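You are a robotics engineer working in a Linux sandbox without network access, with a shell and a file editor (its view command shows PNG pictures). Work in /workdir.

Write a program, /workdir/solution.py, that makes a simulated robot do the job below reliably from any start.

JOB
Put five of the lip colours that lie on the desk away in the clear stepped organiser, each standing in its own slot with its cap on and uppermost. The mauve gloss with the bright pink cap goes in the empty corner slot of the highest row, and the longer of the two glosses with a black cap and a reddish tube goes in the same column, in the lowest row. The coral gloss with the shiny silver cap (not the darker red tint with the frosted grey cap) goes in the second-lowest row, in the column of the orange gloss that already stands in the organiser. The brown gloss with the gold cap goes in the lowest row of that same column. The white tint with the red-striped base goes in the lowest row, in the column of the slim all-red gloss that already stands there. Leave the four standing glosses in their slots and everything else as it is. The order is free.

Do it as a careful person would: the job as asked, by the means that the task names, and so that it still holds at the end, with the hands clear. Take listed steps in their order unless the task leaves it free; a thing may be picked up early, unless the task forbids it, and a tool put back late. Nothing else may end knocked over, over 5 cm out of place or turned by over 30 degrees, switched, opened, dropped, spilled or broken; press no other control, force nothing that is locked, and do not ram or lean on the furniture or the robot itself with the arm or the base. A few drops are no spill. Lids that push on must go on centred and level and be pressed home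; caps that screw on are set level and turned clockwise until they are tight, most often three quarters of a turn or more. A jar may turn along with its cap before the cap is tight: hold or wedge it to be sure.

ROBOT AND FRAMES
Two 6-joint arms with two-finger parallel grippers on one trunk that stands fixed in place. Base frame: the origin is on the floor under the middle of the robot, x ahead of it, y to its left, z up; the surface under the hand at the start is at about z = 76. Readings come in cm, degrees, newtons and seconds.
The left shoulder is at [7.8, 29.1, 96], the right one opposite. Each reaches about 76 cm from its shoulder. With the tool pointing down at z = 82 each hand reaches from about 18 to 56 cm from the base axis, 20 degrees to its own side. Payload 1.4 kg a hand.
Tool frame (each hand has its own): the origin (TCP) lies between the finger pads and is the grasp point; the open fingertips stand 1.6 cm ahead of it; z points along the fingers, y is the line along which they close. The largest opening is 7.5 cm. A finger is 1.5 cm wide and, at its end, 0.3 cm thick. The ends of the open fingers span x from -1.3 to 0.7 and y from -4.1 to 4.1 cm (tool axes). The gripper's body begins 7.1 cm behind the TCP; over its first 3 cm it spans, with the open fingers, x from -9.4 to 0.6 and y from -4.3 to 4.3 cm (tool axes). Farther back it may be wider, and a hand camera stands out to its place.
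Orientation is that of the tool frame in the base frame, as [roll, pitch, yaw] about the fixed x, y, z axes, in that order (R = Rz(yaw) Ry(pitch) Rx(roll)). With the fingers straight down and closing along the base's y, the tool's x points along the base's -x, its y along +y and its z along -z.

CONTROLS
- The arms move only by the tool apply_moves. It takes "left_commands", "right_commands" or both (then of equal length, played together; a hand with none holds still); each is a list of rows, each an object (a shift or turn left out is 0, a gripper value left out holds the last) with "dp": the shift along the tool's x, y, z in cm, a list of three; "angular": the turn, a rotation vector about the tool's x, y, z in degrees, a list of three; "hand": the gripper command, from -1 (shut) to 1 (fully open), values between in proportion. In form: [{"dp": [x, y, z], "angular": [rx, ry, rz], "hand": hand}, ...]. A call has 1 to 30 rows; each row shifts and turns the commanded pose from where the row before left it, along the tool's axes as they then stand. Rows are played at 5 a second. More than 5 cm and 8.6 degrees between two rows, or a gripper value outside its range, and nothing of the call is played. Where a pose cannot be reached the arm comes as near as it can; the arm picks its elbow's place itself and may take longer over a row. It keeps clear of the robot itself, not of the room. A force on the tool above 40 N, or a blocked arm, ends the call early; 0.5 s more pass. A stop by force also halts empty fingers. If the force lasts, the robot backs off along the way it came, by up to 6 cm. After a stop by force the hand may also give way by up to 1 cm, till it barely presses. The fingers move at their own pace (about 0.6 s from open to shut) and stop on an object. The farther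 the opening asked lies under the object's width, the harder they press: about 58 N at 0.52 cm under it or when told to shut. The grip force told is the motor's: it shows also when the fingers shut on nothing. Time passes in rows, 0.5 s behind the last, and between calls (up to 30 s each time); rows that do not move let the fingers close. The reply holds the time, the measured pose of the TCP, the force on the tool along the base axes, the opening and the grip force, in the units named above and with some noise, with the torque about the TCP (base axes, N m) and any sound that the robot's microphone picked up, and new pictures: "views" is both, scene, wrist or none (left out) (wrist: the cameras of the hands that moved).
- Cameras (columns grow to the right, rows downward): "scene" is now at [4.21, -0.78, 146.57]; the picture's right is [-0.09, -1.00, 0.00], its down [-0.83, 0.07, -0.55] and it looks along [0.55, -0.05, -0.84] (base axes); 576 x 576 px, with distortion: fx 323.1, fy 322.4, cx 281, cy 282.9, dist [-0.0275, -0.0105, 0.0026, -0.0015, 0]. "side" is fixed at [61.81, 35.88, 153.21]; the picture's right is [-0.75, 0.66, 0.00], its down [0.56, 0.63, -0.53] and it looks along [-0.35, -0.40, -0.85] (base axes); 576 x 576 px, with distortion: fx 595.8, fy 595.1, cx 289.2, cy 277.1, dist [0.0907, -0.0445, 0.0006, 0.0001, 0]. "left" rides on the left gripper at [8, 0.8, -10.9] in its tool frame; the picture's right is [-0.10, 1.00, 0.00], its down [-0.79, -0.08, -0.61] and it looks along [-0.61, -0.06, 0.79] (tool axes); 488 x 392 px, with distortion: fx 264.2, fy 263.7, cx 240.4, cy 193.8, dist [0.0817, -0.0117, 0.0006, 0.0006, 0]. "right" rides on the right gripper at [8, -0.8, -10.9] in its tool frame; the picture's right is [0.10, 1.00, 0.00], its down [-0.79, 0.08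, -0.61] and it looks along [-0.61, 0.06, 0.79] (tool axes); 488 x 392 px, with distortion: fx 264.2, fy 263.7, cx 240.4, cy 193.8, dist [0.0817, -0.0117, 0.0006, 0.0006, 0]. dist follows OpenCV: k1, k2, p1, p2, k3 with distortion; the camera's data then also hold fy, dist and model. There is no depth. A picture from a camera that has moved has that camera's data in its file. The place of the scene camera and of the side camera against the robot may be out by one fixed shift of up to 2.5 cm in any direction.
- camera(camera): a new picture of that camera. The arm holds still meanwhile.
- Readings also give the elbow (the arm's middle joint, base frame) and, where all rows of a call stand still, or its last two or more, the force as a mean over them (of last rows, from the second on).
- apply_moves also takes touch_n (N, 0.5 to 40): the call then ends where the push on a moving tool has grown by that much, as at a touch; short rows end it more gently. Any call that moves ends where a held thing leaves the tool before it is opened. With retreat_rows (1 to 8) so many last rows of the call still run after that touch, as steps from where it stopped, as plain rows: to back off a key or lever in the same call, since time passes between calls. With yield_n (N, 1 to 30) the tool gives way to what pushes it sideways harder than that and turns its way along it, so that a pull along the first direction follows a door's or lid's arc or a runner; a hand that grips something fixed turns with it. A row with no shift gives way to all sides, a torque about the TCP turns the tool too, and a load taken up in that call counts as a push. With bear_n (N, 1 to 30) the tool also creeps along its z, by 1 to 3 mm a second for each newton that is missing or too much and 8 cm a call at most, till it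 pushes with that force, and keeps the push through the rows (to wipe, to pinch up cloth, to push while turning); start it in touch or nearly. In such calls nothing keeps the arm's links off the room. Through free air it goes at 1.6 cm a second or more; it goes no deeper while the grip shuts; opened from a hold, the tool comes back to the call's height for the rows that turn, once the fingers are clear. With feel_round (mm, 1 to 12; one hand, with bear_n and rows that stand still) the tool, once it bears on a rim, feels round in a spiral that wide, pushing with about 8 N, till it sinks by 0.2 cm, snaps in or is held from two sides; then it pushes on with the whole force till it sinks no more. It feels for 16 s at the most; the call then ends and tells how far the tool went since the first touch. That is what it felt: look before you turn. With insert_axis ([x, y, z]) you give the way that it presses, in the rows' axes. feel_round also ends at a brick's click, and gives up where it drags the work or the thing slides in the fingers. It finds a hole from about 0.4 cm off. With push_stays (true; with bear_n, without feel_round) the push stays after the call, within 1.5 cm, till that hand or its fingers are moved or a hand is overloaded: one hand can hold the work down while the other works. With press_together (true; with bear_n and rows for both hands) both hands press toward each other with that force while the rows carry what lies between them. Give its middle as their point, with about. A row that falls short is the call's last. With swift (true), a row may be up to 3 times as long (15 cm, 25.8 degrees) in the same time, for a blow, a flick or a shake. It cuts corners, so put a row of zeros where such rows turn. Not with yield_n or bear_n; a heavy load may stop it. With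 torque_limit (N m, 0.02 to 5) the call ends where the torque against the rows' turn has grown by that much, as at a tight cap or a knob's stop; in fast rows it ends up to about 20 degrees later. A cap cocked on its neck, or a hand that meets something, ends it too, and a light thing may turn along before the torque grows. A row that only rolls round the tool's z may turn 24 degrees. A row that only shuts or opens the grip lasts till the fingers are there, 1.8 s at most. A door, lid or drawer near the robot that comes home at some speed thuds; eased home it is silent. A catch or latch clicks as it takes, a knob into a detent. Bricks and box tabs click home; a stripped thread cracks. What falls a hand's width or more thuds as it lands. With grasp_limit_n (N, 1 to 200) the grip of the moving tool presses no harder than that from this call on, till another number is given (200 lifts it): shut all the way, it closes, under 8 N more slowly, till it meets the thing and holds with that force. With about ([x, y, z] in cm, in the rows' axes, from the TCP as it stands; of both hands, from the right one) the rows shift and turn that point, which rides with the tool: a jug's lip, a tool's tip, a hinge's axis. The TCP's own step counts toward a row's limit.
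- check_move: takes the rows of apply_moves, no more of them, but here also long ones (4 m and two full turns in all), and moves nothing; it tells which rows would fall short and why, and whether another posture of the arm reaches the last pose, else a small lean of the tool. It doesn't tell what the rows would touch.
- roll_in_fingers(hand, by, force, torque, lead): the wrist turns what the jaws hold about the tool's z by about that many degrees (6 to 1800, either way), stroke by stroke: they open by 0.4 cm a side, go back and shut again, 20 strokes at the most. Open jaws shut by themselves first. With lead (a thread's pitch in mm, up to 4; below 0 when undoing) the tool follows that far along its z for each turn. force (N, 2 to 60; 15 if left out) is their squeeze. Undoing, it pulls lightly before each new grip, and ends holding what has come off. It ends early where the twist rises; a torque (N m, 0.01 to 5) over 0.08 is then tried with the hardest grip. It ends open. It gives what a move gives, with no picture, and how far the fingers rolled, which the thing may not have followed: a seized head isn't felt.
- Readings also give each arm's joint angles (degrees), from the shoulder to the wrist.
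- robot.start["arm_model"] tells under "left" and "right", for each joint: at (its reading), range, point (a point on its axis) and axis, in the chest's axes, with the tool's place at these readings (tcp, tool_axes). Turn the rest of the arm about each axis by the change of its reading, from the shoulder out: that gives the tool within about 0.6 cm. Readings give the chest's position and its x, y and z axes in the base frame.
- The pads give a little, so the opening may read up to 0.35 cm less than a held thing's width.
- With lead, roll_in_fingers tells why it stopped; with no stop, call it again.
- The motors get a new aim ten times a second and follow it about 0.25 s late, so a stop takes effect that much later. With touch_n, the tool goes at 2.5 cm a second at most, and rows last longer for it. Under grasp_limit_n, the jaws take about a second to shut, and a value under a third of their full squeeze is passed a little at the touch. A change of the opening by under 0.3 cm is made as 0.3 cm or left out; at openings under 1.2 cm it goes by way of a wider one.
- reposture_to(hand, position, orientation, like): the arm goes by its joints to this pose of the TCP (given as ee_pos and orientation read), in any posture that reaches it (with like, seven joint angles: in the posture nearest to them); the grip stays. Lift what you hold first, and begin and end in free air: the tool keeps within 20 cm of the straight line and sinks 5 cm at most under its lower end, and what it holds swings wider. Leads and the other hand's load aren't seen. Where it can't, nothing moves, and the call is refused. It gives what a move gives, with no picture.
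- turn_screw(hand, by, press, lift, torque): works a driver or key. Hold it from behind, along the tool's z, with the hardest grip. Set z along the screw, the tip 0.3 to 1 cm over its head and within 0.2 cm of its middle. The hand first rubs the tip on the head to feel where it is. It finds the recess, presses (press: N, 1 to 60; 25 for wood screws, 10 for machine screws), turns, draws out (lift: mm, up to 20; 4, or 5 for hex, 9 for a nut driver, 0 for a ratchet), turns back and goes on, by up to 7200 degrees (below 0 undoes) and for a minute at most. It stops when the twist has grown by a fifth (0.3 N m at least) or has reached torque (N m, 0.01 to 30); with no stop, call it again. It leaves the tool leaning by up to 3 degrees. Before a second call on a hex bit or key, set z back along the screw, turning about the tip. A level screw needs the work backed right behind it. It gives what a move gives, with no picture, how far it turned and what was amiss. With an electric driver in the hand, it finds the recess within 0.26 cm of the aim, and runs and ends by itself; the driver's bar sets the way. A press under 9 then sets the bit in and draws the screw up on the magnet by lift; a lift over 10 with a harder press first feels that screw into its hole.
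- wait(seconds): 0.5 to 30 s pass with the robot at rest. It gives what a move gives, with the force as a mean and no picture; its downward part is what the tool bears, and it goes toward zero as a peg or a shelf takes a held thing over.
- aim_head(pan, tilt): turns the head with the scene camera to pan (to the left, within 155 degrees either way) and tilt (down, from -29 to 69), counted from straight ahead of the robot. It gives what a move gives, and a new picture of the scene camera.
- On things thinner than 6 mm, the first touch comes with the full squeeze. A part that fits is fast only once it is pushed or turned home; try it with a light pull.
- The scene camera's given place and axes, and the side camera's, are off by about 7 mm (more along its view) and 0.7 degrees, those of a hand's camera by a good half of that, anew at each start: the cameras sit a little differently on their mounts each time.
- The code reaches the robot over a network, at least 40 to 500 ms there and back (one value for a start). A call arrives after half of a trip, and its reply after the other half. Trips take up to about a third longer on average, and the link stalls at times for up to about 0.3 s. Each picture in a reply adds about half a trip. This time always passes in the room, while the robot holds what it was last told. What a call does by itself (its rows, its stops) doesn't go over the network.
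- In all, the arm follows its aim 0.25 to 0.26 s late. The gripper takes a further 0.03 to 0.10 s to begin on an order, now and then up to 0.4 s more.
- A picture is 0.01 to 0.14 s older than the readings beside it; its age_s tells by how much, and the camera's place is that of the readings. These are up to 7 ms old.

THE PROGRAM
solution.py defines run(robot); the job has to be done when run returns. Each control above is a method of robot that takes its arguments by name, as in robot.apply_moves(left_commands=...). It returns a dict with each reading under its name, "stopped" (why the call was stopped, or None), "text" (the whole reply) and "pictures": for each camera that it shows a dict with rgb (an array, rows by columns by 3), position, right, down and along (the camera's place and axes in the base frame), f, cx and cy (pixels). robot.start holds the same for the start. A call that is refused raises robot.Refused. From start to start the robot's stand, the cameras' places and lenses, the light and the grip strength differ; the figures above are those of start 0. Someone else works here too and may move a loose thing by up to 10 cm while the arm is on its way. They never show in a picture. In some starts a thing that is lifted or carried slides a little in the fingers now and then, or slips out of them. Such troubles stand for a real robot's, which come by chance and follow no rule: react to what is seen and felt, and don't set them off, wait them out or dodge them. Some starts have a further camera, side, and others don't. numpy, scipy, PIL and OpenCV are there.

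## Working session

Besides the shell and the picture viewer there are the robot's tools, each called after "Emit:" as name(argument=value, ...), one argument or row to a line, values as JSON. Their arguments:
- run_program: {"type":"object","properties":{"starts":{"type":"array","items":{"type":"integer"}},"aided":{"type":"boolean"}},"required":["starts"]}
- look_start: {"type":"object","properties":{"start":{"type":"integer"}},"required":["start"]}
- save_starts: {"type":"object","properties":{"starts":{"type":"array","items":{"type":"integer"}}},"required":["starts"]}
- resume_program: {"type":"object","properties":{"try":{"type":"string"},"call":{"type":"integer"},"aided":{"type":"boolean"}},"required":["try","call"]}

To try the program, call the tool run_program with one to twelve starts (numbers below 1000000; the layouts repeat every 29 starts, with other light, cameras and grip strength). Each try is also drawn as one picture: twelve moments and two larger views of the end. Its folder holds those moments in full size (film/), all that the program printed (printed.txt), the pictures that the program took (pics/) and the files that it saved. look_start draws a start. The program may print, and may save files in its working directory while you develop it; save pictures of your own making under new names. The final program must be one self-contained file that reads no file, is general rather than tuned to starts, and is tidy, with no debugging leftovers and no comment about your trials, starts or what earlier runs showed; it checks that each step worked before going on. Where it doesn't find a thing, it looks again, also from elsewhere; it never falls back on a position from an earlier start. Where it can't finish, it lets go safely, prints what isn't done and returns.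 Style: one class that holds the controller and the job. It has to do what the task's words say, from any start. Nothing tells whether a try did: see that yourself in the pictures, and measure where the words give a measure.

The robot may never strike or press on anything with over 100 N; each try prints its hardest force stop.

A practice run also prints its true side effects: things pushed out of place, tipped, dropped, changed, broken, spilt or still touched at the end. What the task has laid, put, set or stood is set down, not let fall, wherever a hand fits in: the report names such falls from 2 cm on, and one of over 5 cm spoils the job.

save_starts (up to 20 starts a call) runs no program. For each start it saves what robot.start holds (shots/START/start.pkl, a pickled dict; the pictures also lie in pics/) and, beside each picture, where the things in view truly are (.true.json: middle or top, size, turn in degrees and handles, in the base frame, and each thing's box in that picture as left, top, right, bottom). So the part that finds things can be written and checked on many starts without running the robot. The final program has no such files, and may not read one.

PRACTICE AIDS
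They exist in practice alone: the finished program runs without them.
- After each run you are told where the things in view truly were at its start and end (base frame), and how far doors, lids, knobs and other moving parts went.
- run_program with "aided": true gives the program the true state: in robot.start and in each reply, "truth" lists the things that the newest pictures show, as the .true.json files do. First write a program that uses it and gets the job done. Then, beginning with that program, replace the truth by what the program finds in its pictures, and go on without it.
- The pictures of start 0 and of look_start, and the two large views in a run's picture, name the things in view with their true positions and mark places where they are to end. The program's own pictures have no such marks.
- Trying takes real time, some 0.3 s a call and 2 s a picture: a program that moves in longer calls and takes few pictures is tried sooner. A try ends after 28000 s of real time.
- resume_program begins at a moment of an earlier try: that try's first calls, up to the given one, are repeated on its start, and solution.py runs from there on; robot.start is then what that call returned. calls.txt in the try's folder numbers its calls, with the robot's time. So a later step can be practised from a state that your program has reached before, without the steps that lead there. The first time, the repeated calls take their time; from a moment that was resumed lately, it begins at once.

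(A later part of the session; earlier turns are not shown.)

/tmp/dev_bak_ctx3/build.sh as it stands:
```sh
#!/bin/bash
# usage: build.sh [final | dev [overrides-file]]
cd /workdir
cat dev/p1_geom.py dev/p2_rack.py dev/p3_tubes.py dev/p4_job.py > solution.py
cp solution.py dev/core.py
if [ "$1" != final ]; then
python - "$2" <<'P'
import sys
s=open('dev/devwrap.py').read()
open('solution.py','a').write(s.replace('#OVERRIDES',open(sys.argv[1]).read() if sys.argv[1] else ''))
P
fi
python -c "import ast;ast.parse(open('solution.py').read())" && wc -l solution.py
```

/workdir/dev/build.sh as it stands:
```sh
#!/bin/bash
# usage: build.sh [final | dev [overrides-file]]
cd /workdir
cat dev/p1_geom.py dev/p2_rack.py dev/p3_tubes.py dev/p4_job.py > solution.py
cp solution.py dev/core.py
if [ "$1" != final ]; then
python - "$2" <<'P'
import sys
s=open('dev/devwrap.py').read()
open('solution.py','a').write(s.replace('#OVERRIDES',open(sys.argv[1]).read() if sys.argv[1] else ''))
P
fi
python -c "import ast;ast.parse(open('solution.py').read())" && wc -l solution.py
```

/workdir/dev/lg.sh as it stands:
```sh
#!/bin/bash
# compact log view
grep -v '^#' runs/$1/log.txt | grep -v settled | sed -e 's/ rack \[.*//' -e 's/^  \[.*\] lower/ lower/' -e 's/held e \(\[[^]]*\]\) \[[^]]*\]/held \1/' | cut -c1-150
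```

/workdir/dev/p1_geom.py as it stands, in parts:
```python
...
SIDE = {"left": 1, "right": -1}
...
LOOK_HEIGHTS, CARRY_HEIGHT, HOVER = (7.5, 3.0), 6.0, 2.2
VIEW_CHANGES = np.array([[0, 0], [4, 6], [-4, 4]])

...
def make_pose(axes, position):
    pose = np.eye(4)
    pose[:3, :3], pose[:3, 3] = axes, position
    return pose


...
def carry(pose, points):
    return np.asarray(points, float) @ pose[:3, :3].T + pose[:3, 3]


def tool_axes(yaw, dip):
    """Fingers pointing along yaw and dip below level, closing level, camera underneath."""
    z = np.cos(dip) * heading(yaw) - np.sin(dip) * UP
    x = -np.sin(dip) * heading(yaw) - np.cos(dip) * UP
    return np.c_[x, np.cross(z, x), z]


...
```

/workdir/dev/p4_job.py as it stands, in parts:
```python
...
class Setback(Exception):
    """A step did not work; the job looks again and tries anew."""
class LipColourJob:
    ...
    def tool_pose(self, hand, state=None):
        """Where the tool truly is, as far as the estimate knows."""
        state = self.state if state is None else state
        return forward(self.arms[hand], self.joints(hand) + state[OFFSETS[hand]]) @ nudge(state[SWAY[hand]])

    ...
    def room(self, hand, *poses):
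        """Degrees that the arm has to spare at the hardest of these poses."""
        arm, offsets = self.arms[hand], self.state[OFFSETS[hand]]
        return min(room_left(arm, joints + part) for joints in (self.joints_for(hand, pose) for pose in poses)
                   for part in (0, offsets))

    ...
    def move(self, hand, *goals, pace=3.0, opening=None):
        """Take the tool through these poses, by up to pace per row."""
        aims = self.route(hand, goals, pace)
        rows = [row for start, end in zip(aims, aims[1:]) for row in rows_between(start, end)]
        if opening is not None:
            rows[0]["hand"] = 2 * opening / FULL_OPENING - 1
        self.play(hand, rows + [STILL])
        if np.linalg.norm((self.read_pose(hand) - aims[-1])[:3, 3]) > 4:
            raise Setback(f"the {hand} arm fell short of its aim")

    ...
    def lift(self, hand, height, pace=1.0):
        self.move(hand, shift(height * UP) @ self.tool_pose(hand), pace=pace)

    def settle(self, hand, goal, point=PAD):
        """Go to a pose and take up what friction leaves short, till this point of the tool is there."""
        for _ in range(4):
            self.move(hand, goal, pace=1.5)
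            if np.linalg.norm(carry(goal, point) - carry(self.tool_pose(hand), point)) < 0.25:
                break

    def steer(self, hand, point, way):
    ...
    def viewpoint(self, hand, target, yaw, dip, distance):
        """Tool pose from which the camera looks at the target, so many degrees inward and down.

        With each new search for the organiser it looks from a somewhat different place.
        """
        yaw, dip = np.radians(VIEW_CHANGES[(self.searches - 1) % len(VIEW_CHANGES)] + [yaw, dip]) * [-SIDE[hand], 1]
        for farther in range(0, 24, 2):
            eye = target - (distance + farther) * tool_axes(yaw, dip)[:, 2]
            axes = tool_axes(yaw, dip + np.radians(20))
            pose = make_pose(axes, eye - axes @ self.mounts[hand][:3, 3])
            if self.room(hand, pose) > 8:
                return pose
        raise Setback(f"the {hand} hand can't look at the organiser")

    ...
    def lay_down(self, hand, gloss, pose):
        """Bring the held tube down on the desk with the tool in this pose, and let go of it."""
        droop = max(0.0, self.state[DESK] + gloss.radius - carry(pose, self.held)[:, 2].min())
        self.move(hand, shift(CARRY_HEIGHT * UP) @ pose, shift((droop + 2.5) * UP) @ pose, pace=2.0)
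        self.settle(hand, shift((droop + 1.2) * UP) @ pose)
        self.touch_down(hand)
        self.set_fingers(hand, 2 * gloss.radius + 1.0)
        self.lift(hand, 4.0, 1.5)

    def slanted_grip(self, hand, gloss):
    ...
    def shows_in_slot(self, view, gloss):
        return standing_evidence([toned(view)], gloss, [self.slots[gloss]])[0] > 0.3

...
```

```bash
cd /workdir && python - <<'E'
import re,glob,numpy as np
v=[]
for f in glob.glob('runs/01[2347]*/log.txt'):
    for l in open(f):
        if m:=re.search(r'settled \[([^]]*)\]',l): v.append((np.linalg.norm(np.array(m[1].split(),float)),f[5:17]))
v.sort(); print(len(v),[(round(a,2),b) for a,b in v[-12:]])
E
dev/lg.sh 017_start19 | sed -n '/SHIFT/,+75p' | head -150 | cut -c1-130
```

```text
449 [(np.float64(0.29), '014_start14/'), (np.float64(0.32), '017_start26/'), (np.float64(0.37), '014_start23/'), (np.float64(0.39), '017_start21/'), (np.float64(0.5), '017_start11/'), (np.float64(5.68), '014_start11/'), (np.float64(5.72), '014_start11/'), (np.float64(5.88), '014_start11/'), (np.float64(6.1), '014_start11/'), (np.float64(6.11), '014_start11/'), (np.float64(6.2), '014_start11/'), (np.float64(6.61), '014_start11/')]
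SHIFT estimate by [-3.  0.]
  pic43 reg left  False [-0.36 -0.11] d [0. 0. 0.] [-0. -0.  0.]
  pic44 reg right  False [-0.32 -0.08] d [0. 0. 0.] [ 0. -0. -0.]
  pic45 reg right  False [-0.31 -0.07] d [0. 0. 0.] [ 0.  0. -0.]

!!!!! setback the organiser is no longer where it was #271
  touch: tips at [76.41 76.44 75.73 75.76] desk 75.93

!!!!! setback the left hand can't look at the organiser #282
  pic48 reg left first True [0.56 0.88] d [-2.3   3.11  0.39] [ 4.53  2.45 -1.36]
  short by 1.9
  pic49 reg left  True [0.5  0.81] d [ 0.09 -0.09 -0.27] [ 0.08 -1.38 -0.96]
  pic50 reg left  True [0.47 0.79] d [-0.53  0.15 -0.47] [ 0.42 -0.37  0.53]
  pic52 reg right first True [0.54 0.85] d [1.27 0.8  1.23] [ 1.14 -3.91  1.25]
  pic53 reg right  True [0.62 0.93] d [-0.16  0.04  0.34] [-0.46  0.24 -0.9 ]
  pic54 reg right  True [0.47 0.78] d [ 0.1   0.29 -0.15] [-0.2  -0.    0.19]
  pic55 reg scene first True [0.39 0.8 ] d [-0.65 -1.25  1.5 ] [-0.07 -0.09 -0.66]
  pic56 reg right  True [0.56 0.91] d [ 0.1  -0.05  0.1 ] [ 0.12 -0.25 -0.23]
  in slot 0.06
  pic57 spot scene e 0.44 [28.61 23.21 76.87] yaw 49 err [-1.56 -0.29 -1.48 -0.35]
  pic58 reg right  True [0.54 0.88] d [0.09 0.   0.11] [ 0.14 -0.19 -0.2 ]
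  pic59 spot left e 0.60 [29.42 24.32 76.86] yaw 49 err [-0.77  0.84 -0.66  0.75]
  pic60 spot left e 0.59 [29.42 24.46 76.86] yaw 49 err [-0.75  0.98 -0.67  0.9 ]
  touch: tips at [75.91 75.94 75.24 75.28] desk 76.06
  pic61 reg left  True [0.42 0.76] d [0.05 0.4  0.23] [ 0.07 -0.12 -0.08]
  pic62 reg right  True [0.51 0.85] d [-0.01 -0.   -0.  ] [ 0.03 -0.02 -0.01]
  pic63 reg left  True [0.39 0.77] d [-0.09 -0.11 -0.16] [-0.32 -0.11  0.03]
  held [0.53 0.53] moved [-0.04 -0.02  0.24] turn -0.9 miss [ 0.32 -0.11  5.18] lean [-1.43  0.4 ] err [ 0.   -0.13 -0.02]
 lower True #345
  pic64 reg right  True [0.51 0.86] d [-0.02 -0.01 -0.01] [ 0.03  0.01 -0.02]
  pic65 reg left  True [0.43 0.78] d [ 0.07 -0.06 -0.05] [-0.15 -0.14 -0.07]
  held [0.53 0.52] moved [0.01 0.02 0.04] turn -0.2 miss [ 0.08 -0.01  3.62] lean [-0.82 -0.32] err [ 0.06 -0.03 -0.08]
 lower False #359
  pic66 reg right  True [0.5  0.84] d [-0.01  0.02  0.01] [ 0.08 -0.   -0.02]
  pic67 reg left  True [0.43 0.78] d [-0.02 -0.02 -0.03] [-0.03 -0.1  -0.04]
  held [0.52 0.52] moved [ 0.03  0.02 -0.03] turn 0.3 miss [-0.04  0.05  1.64] lean [-0.49 -0.57] err [ 0.04  0.03 -0.06]
 lower False #368
  pic68 reg right  True [0.52 0.87] d [-0.05 -0.01 -0.01] [-0.03  0.05 -0.02]
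  in slot 0.54
===== coral gloss with the silver cap
  pic69 spot scene e 0.47 [36.24 -7.72 76.86] yaw -0 err [-1.76  0.31 -1.76  0.25]
SCRAMBLE to [ 43.57 -13.39  76.86] -24.79888424712824
  pic70 spot right e 0.64 [37.17 -8.04 76.86] yaw 1 err [-0.82 -0.16 -0.83  0.08]
  pic71 spot right e 0.66 [37.3  -8.18 76.86] yaw 1 err [-0.7  -0.26 -0.7  -0.09]
  touch: tips at [76.07 76.05 76.07 76.06] desk 76.11
  short by 2.2
  touch: tips at [76.06 76.06 76.06 76.06] desk 76.10
  short by 2.3
SCRAMBLED
  pic72 spot right e 0.27 [36.2  -0.29 76.85] yaw 2 err [-8.09 11.29 -7.18 15.83]

!!!!! setback the coral gloss with the silver cap is no longer where it was #413
  pic73 reg left  True [0.39 0.83] d [-0.26 -0.07 -0.17] [-0.22  0.21  0.28]
  in slot 0.12
  pic74 spot scene e 0.46 [ 41.92 -13.53  76.84] yaw -25 err [-1.89  0.37 -1.93  0.28]
  pic75 spot right e 0.68 [ 42.95 -13.75  76.84] yaw -24 err [-0.92  0.04 -0.86  0.15]
  pic76 spot right e 0.67 [ 43.03 -13.89  76.84] yaw -24 err [-0.82 -0.06 -0.8  -0.02]
  touch: tips at [76.03 76.06 76.03 76.06] desk 76.09
  short by 2.4
  touch: tips at [75.89 75.89 75.88 75.89] desk 76.09
  pic77 reg left  True [0.42 0.85] d [-0.14 -0.02 -0.08] [-0.14  0.13  0.14]
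  pic78 spot right e 0.65 [ 29.88 -26.84  76.84] yaw -49 err [-1.11  0.11 -1.06  0.16]
  pic79 spot right e 0.65 [ 29.95 -26.74  76.84] yaw -50 err [-1.02  0.23 -1.02  0.24]
  touch: tips at [77.08 77.09 76.44 76.44] desk 76.09
  pic80 reg right  True [0.38 0.81] d [ 0.07 -0.2   0.06] [-0.23  0.17 -0.03]
  pic81 reg left  True [0.41 0.84] d [ 0.02  0.03 -0.01] [-0.01 -0.05 -0.  ]
  pic82 reg right  True [0.34 0.78] d [0.04 0.07 0.06] [0.18 0.03 0.09]
  held [0.36 0.4 ] moved [-0.2  -0.04 -0.14] turn 0.1 miss [-0.06 -0.03  5.64] lean [0.1  0.33] err [ 0.07 -0.1   0.04]
 lower True #474
  pic83 reg left  True [0.39 0.81] d [ 0.02  0.   -0.01] [-0.02 -0.03  0.01]
  pic84 reg right  True [0.42 0.79] d [-0.09 -0.02  0.06] [-0.01  0.14  0.03]
  held [0.37 0.43] moved [0.07 0.01 0.15] turn -0.3 miss [0.1  0.1  3.89] lean [-0.19  0.28] err [ 0.13 -0.07 -0.02]
 lower True #485
  pic85 reg left  True [0.38 0.8 ] d [ 0.01  0.01 -0.02] [0.02 0.01 0.  ]
  pic86 reg right  True [0.36 0.68] d [0.02 0.04 0.03] [-0.01  0.16  0.04]
  held [0.45 0.37] moved [ 0.02  0.   -0.01] turn 1.2 miss [0.02 0.03 0.98] lean [1.01 1.04] err [-0.07 -0.14 -0.12]
SHIFT estimate by [-2.5  2.5]
  pic99 reg right  False [-0.27 -0.02] d [0. 0. 0.] [-0.  0.  0.]
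  pic100 reg left  False [-0.27 -0.07] d [0. 0. 0.] [-0. -0. -0.]
  pic101 reg left  False [-0.27 -0.08] d [0. 0. 0.] [ 0. -0. -0.]

!!!!! setback the organiser is no longer where it was #591
  touch: tips at [76.9  76.89 76.25 76.24] desk 76.06
  pic103 reg left first True [0.44 0.78] d [-2.19  2.79  0.41] [ 4.67  0.33 -1.21]
  pic104 reg left  True [0.39 0.79] d [ 0.38  0.17 -0.15] [-0.09 -1.3  -0.83]
  pic105 reg left  True [0.39 0.76] d [-0.52  0.28 -0.33] [ 0.83 -0.2   0.67]
  pic107 reg right first True [0.52 0.82] d [1.05 0.94 1.49] [ 1.38 -4.27  1.72]
  pic108 reg right  True [0.51 0.83] d [-0.11 -0.1   0.26] [-0.38  0.12 -0.99]
  pic109 reg right  True [0.34 0.67] d [ 0.06  0.28 -0.1 ] [-0.15  0.05 -0.01]
  pic110 reg scene first True [0.31 0.76] d [-0.92 -1.42  1.71] [-0.16  0.01 -0.63]
  pic111 reg left  True [0.42 0.8 ] d [-0.06  0.22 -0.01] [ 0.03 -0.01 -0.21]
  in slot 0.05
  pic112 spot scene e 0.39 [ 28.79 -26.89  76.9 ] yaw -50 err [-1.88 -0.02 -1.79  0.06]
  pic113 spot left e 0.20 [ 82.93 -18.77  76.9 ] yaw 133 err [57.43  2.26 47.18 14.01]
  pic114 spot left e 0.15 [ 82.64 -20.64  76.9 ] yaw 135 err [57.26  0.51 46.76 12.02]
  short by 2.1
  pic115 spot left e 0.25 [ 76.73 -46.99  76.9 ] yaw 143 err [ 51.73 -25.4   40.45 -14.78]
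  short by 2.6
  pic116 spot left e 0.11 [53.1   9.06 76.9 ] yaw -7 err [21.08 33.41 23.87 38.51]
  pic117 spot right e 0.67 [ 29.41 -27.01  76.9 ] yaw -51 err [-1.21 -0.1  -1.23 -0.11]
  pic118 spot right e 0.10 [68.63 17.64 76.9 ] yaw 35 err [37.28 39.31 38.74 49.77]
  pic119 spot right e 0.07 [59.88 18.86 76.9 ] yaw 54 err [29.46 39.62 29.03 51.9 ]
  pic120 spot right e 0.55 [ 29.82 -27.2   76.9 ] yaw -49 err [-0.89 -0.36 -0.72 -0.22]
  pic121 reg left  True [0.4  0.78] d [-0.08  0.1  -0.05] [ 0.04 -0.03 -0.15]
  pic122 spot right e 0.70 [ 29.62 -26.73  76.91] yaw -50 err [-1.05  0.14 -0.96  0.21]
  pic123 spot right e 0.72 [ 29.7  -26.78  76.91] yaw -50 err [-0.97  0.09 -0.89  0.16]
  touch: tips at [77.06 77.04 76.41 76.39] desk 76.09
  pic124 reg right  True [0.39 0.73] d [ 0.08 -0.21  0.02] [-0.17  0.19 -0.08]
  pic125 reg left  True [0.39 0.77] d [ 0.06  0.02 -0.05] [-0.04 -0.13 -0.09]
  pic126 reg right  True [0.38 0.74] d [0.03 0.08 0.02] [ 0.02 -0.03 -0.08]
  held [0.65 0.54] moved [-0.18  0.06 -0.01] turn -1.8 miss [0.05 0.15 5.07] lean [-1.89 -0.66] err [ 0.16  0.04 -0.13]
 lower True #685
  pic127 reg left  True [0.39 0.8 ] d [ 0.02  0.   -0.02] [-0.04 -0.08 -0.03]
  pic128 reg right  True [0.3 0.6] d [-0.11  0.01  0.03] [ 0.01  0.13 -0.  ]
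  held [0.67 0.54] moved [-0.05 -0.07  0.02] turn 0.3 miss [-0.1   0.    3.56] lean [-0.93  0.3 ] err [-0.02 -0.01 -0.14]
 lower True #696
  pic129 reg left  True [0.38 0.8 ] d [-0.01  0.01 -0.01] [-0.06  0.02  0.01]
  pic130 reg right  False [0.11 0.41] d [0. 0. 0.] [ 0. -0.  0.]
  held [0.59 0.39] moved [-0.01  0.01 -0.04] turn 1.5 miss [-0.06  0.04  1.03] lean [0.27 0.51] err [ 0.14  0.03 -0.07]
 lower True #702
  pic131 reg left  True [0.39 0.82] d [-0.02  0.    0.  ] [-0.01  0.06 -0.02]
  in slot 0.50
===== white tint with the striped base
  pic132 spot scene e 0.45 [37.39 -0.24 76.99] yaw -0 err [-1.36 -0.21 -1.36 -0.26]
SCRAMBLE to [37.96 -7.42 76.99] 125.62928819709542
  pic133 spot right e 0.60 [38.56 -0.08 76.99] yaw 1 err [-0.19 -0.12 -0.19 -0.05]
  pic134 spot right e 0.53 [38.76 -0.2  76.99] yaw 0 err [ 0.01 -0.24  0.01 -0.17]
  touch: tips at [76.11 76.11 76.11 76.12] desk 76.09
  short by 2.8
  short by 1.8
  touch: tips at [76.01 76.01 76.01 76.01] desk 76.09
  short by 2.1
SCRAMBLED
  pic135 spot right e 0.64 [37.08 -8.27 76.99] yaw 127 err [-0.53  0.08 -0.59  0.03]

!!!!! setback the white tint with the striped base is no longer where it was #747
  pic136 reg left  True [0.37 0.76] d [ 0.14  0.06 -0.03] [-0.17 -0.34 -0.22]
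  in slot 0.21
  pic137 spot scene e 0.47 [35.79 -8.34 77.01] yaw 128 err [-1.76  0.06 -1.94 -0.08]
  pic138 spot right e 0.62 [36.86 -8.2  77.01] yaw 127 err [-0.75  0.16 -0.81  0.11]
  pic139 spot right e 0.58 [36.94 -8.29 77.01] yaw 127 err [-0.69  0.05 -0.71  0.04]
  touch: tips at [75.95 75.94 75.94 75.94] desk 76.11
  short by 2.0
  touch: tips at [75.83 75.84 75.83 75.83] desk 76.08
  pic140 reg left  True [0.4  0.79] d [ 0.11  0.02 -0.08] [-0.21 -0.24 -0.15]
  pic141 spot right e 0.58 [ 28.11 -23.9   76.99] yaw -50 err [-0.85 -0.11 -0.8  -0.07]
  pic142 spot right e 0.51 [ 28.09 -23.85  76.99] yaw -50 err [-0.87 -0.07 -0.81 -0.02]
  touch: tips at [76.93 76.89 76.28 76.24] desk 76.09
  pic143 reg right  True [0.27 0.59] d [ 0.08 -0.    0.06] [-0.04  0.1  -0.12]
  pic144 reg left  True [0.28 0.64] d [ 0.01  0.01 -0.02] [-0.1  -0.    0.03]
```

```bash
cd /workdir; grep -h "in slot" runs/01[2347]*/log.txt | awk '{print $3}' | sort -n | awk '$1>0.14 && $1<0.5' | tr '\n' ' '; python - <<'E'
def rep(s, old, new):
    assert s.count(old) == 1, (s.count(old), old)
    return s.replace(old, new)
s=open('dev/p1_geom.py').read()
s=rep(s,"VIEW_CHANGES = np.array([[0, 0], [4, 6], [-4, 4]])","VIEW_CHANGES = np.array([[0, 0], [5, -2], [-5, -2]])")
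open('dev/p1_geom.py','w').write(s)
s=open('dev/p4_job.py').read()
old=s[s.index("        yaw, dip = np.radians(VIEW_CHANGES"):s.index("            if self.room(hand, pose) > 8:")]
new='''        yaw, dip = np.radians(VIEW_CHANGES[(self.searches - 1) % len(VIEW_CHANGES)] + [yaw, dip]) * [-SIDE[hand], 1]
        for lower, farther in itertools.product(np.radians([0, 4, 8]), range(0, 24, 2)):
            eye = target - (distance + farther) * tool_axes(yaw, dip - lower)[:, 2]
            axes = tool_axes(yaw, dip - lower + np.radians(20))
            pose = make_pose(axes, eye - axes @ self.mounts[hand][:3, 3])
'''
s=rep(s,old,new)
s=rep(s,'''            if np.linalg.norm(carry(goal, point) - carry(self.tool_pose(hand), point)) < 0.25:
                break
''','''            miss = np.linalg.norm(carry(goal, point) - carry(self.tool_pose(hand), point))
            if miss < 0.25:
                break
        if miss > 1.2:
            raise Setback(f"the {hand} hand does not get to its place")
''')
s=rep(s,"aims[-1])[:3, 3]) > 4:","aims[-1])[:3, 3]) > 5:")
s=rep(s,"        self.lift(hand, 4.0, 1.5)\n","        self.lift(hand, CARRY_HEIGHT, 1.5)\n")
open('dev/p4_job.py','w').write(s)
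E
dev/build.sh final; awk 'length>120{print FILENAME": "FNR}' solution.py; python -m pyflakes solution.py 2>&1 | head; python - <<'E'
import ast,re
s=open('/workdir/solution.py').read(); t=ast.parse(s)
names=[n.name for n in ast.walk(t) if isinstance(n,(ast.FunctionDef,ast.ClassDef))]+[x.id for n in t.body if isinstance(n,ast.Assign) for tg in n.targets for x in ast.walk(tg) if isinstance(x,ast.Name)]
print([n for n in names if len(re.findall(r'\b'+n+r'\b',s))<2])
E
```

```text
0.17 0.17 0.17 0.18 0.18 0.18 0.18 0.18 0.19 0.19 0.21 0.21 0.22 0.43 0.44 0.44 0.44 0.44 0.44 0.44 0.44 0.45 0.45 0.45 0.45 0.45 0.45 0.45 0.45 0.46 0.46 0.46 0.46 0.46 0.46 0.46 0.46 0.46 0.46 0.46 0.47 0.47 0.47 0.48 0.48 0.48 0.48 0.48 0.48 0.48 0.48 0.48 0.48 0.48 0.49 0.49 0.49 0.49 1276 solution.py
python3.13: No module named pyflakes
['__init__']
```

```bash
cd /workdir && sed -i 's/\[self.slots\[gloss\]\])\[0\] > 0.3$/[self.slots[gloss]])[0] > 0.32/' dev/p4_job.py && grep -n "> 0.32" dev/p4_job.py && dev/build.sh final && cp solution.py dev/final_v1.py && cat > dev/judge.py <<'E'
import sys,glob,os
for d in sorted(glob.glob(f'runs/{sys.argv[1]}*')): print(d, os.listdir(d))
E
ls runs/017_start11
```

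```text
498:        return standing_evidence([toned(view)], gloss, [self.slots[gloss]])[0] > 0.32
1276 solution.py
calls.txt
film
film.png
log.txt
pics
printed.txt
shots.pkl
solution.py
```

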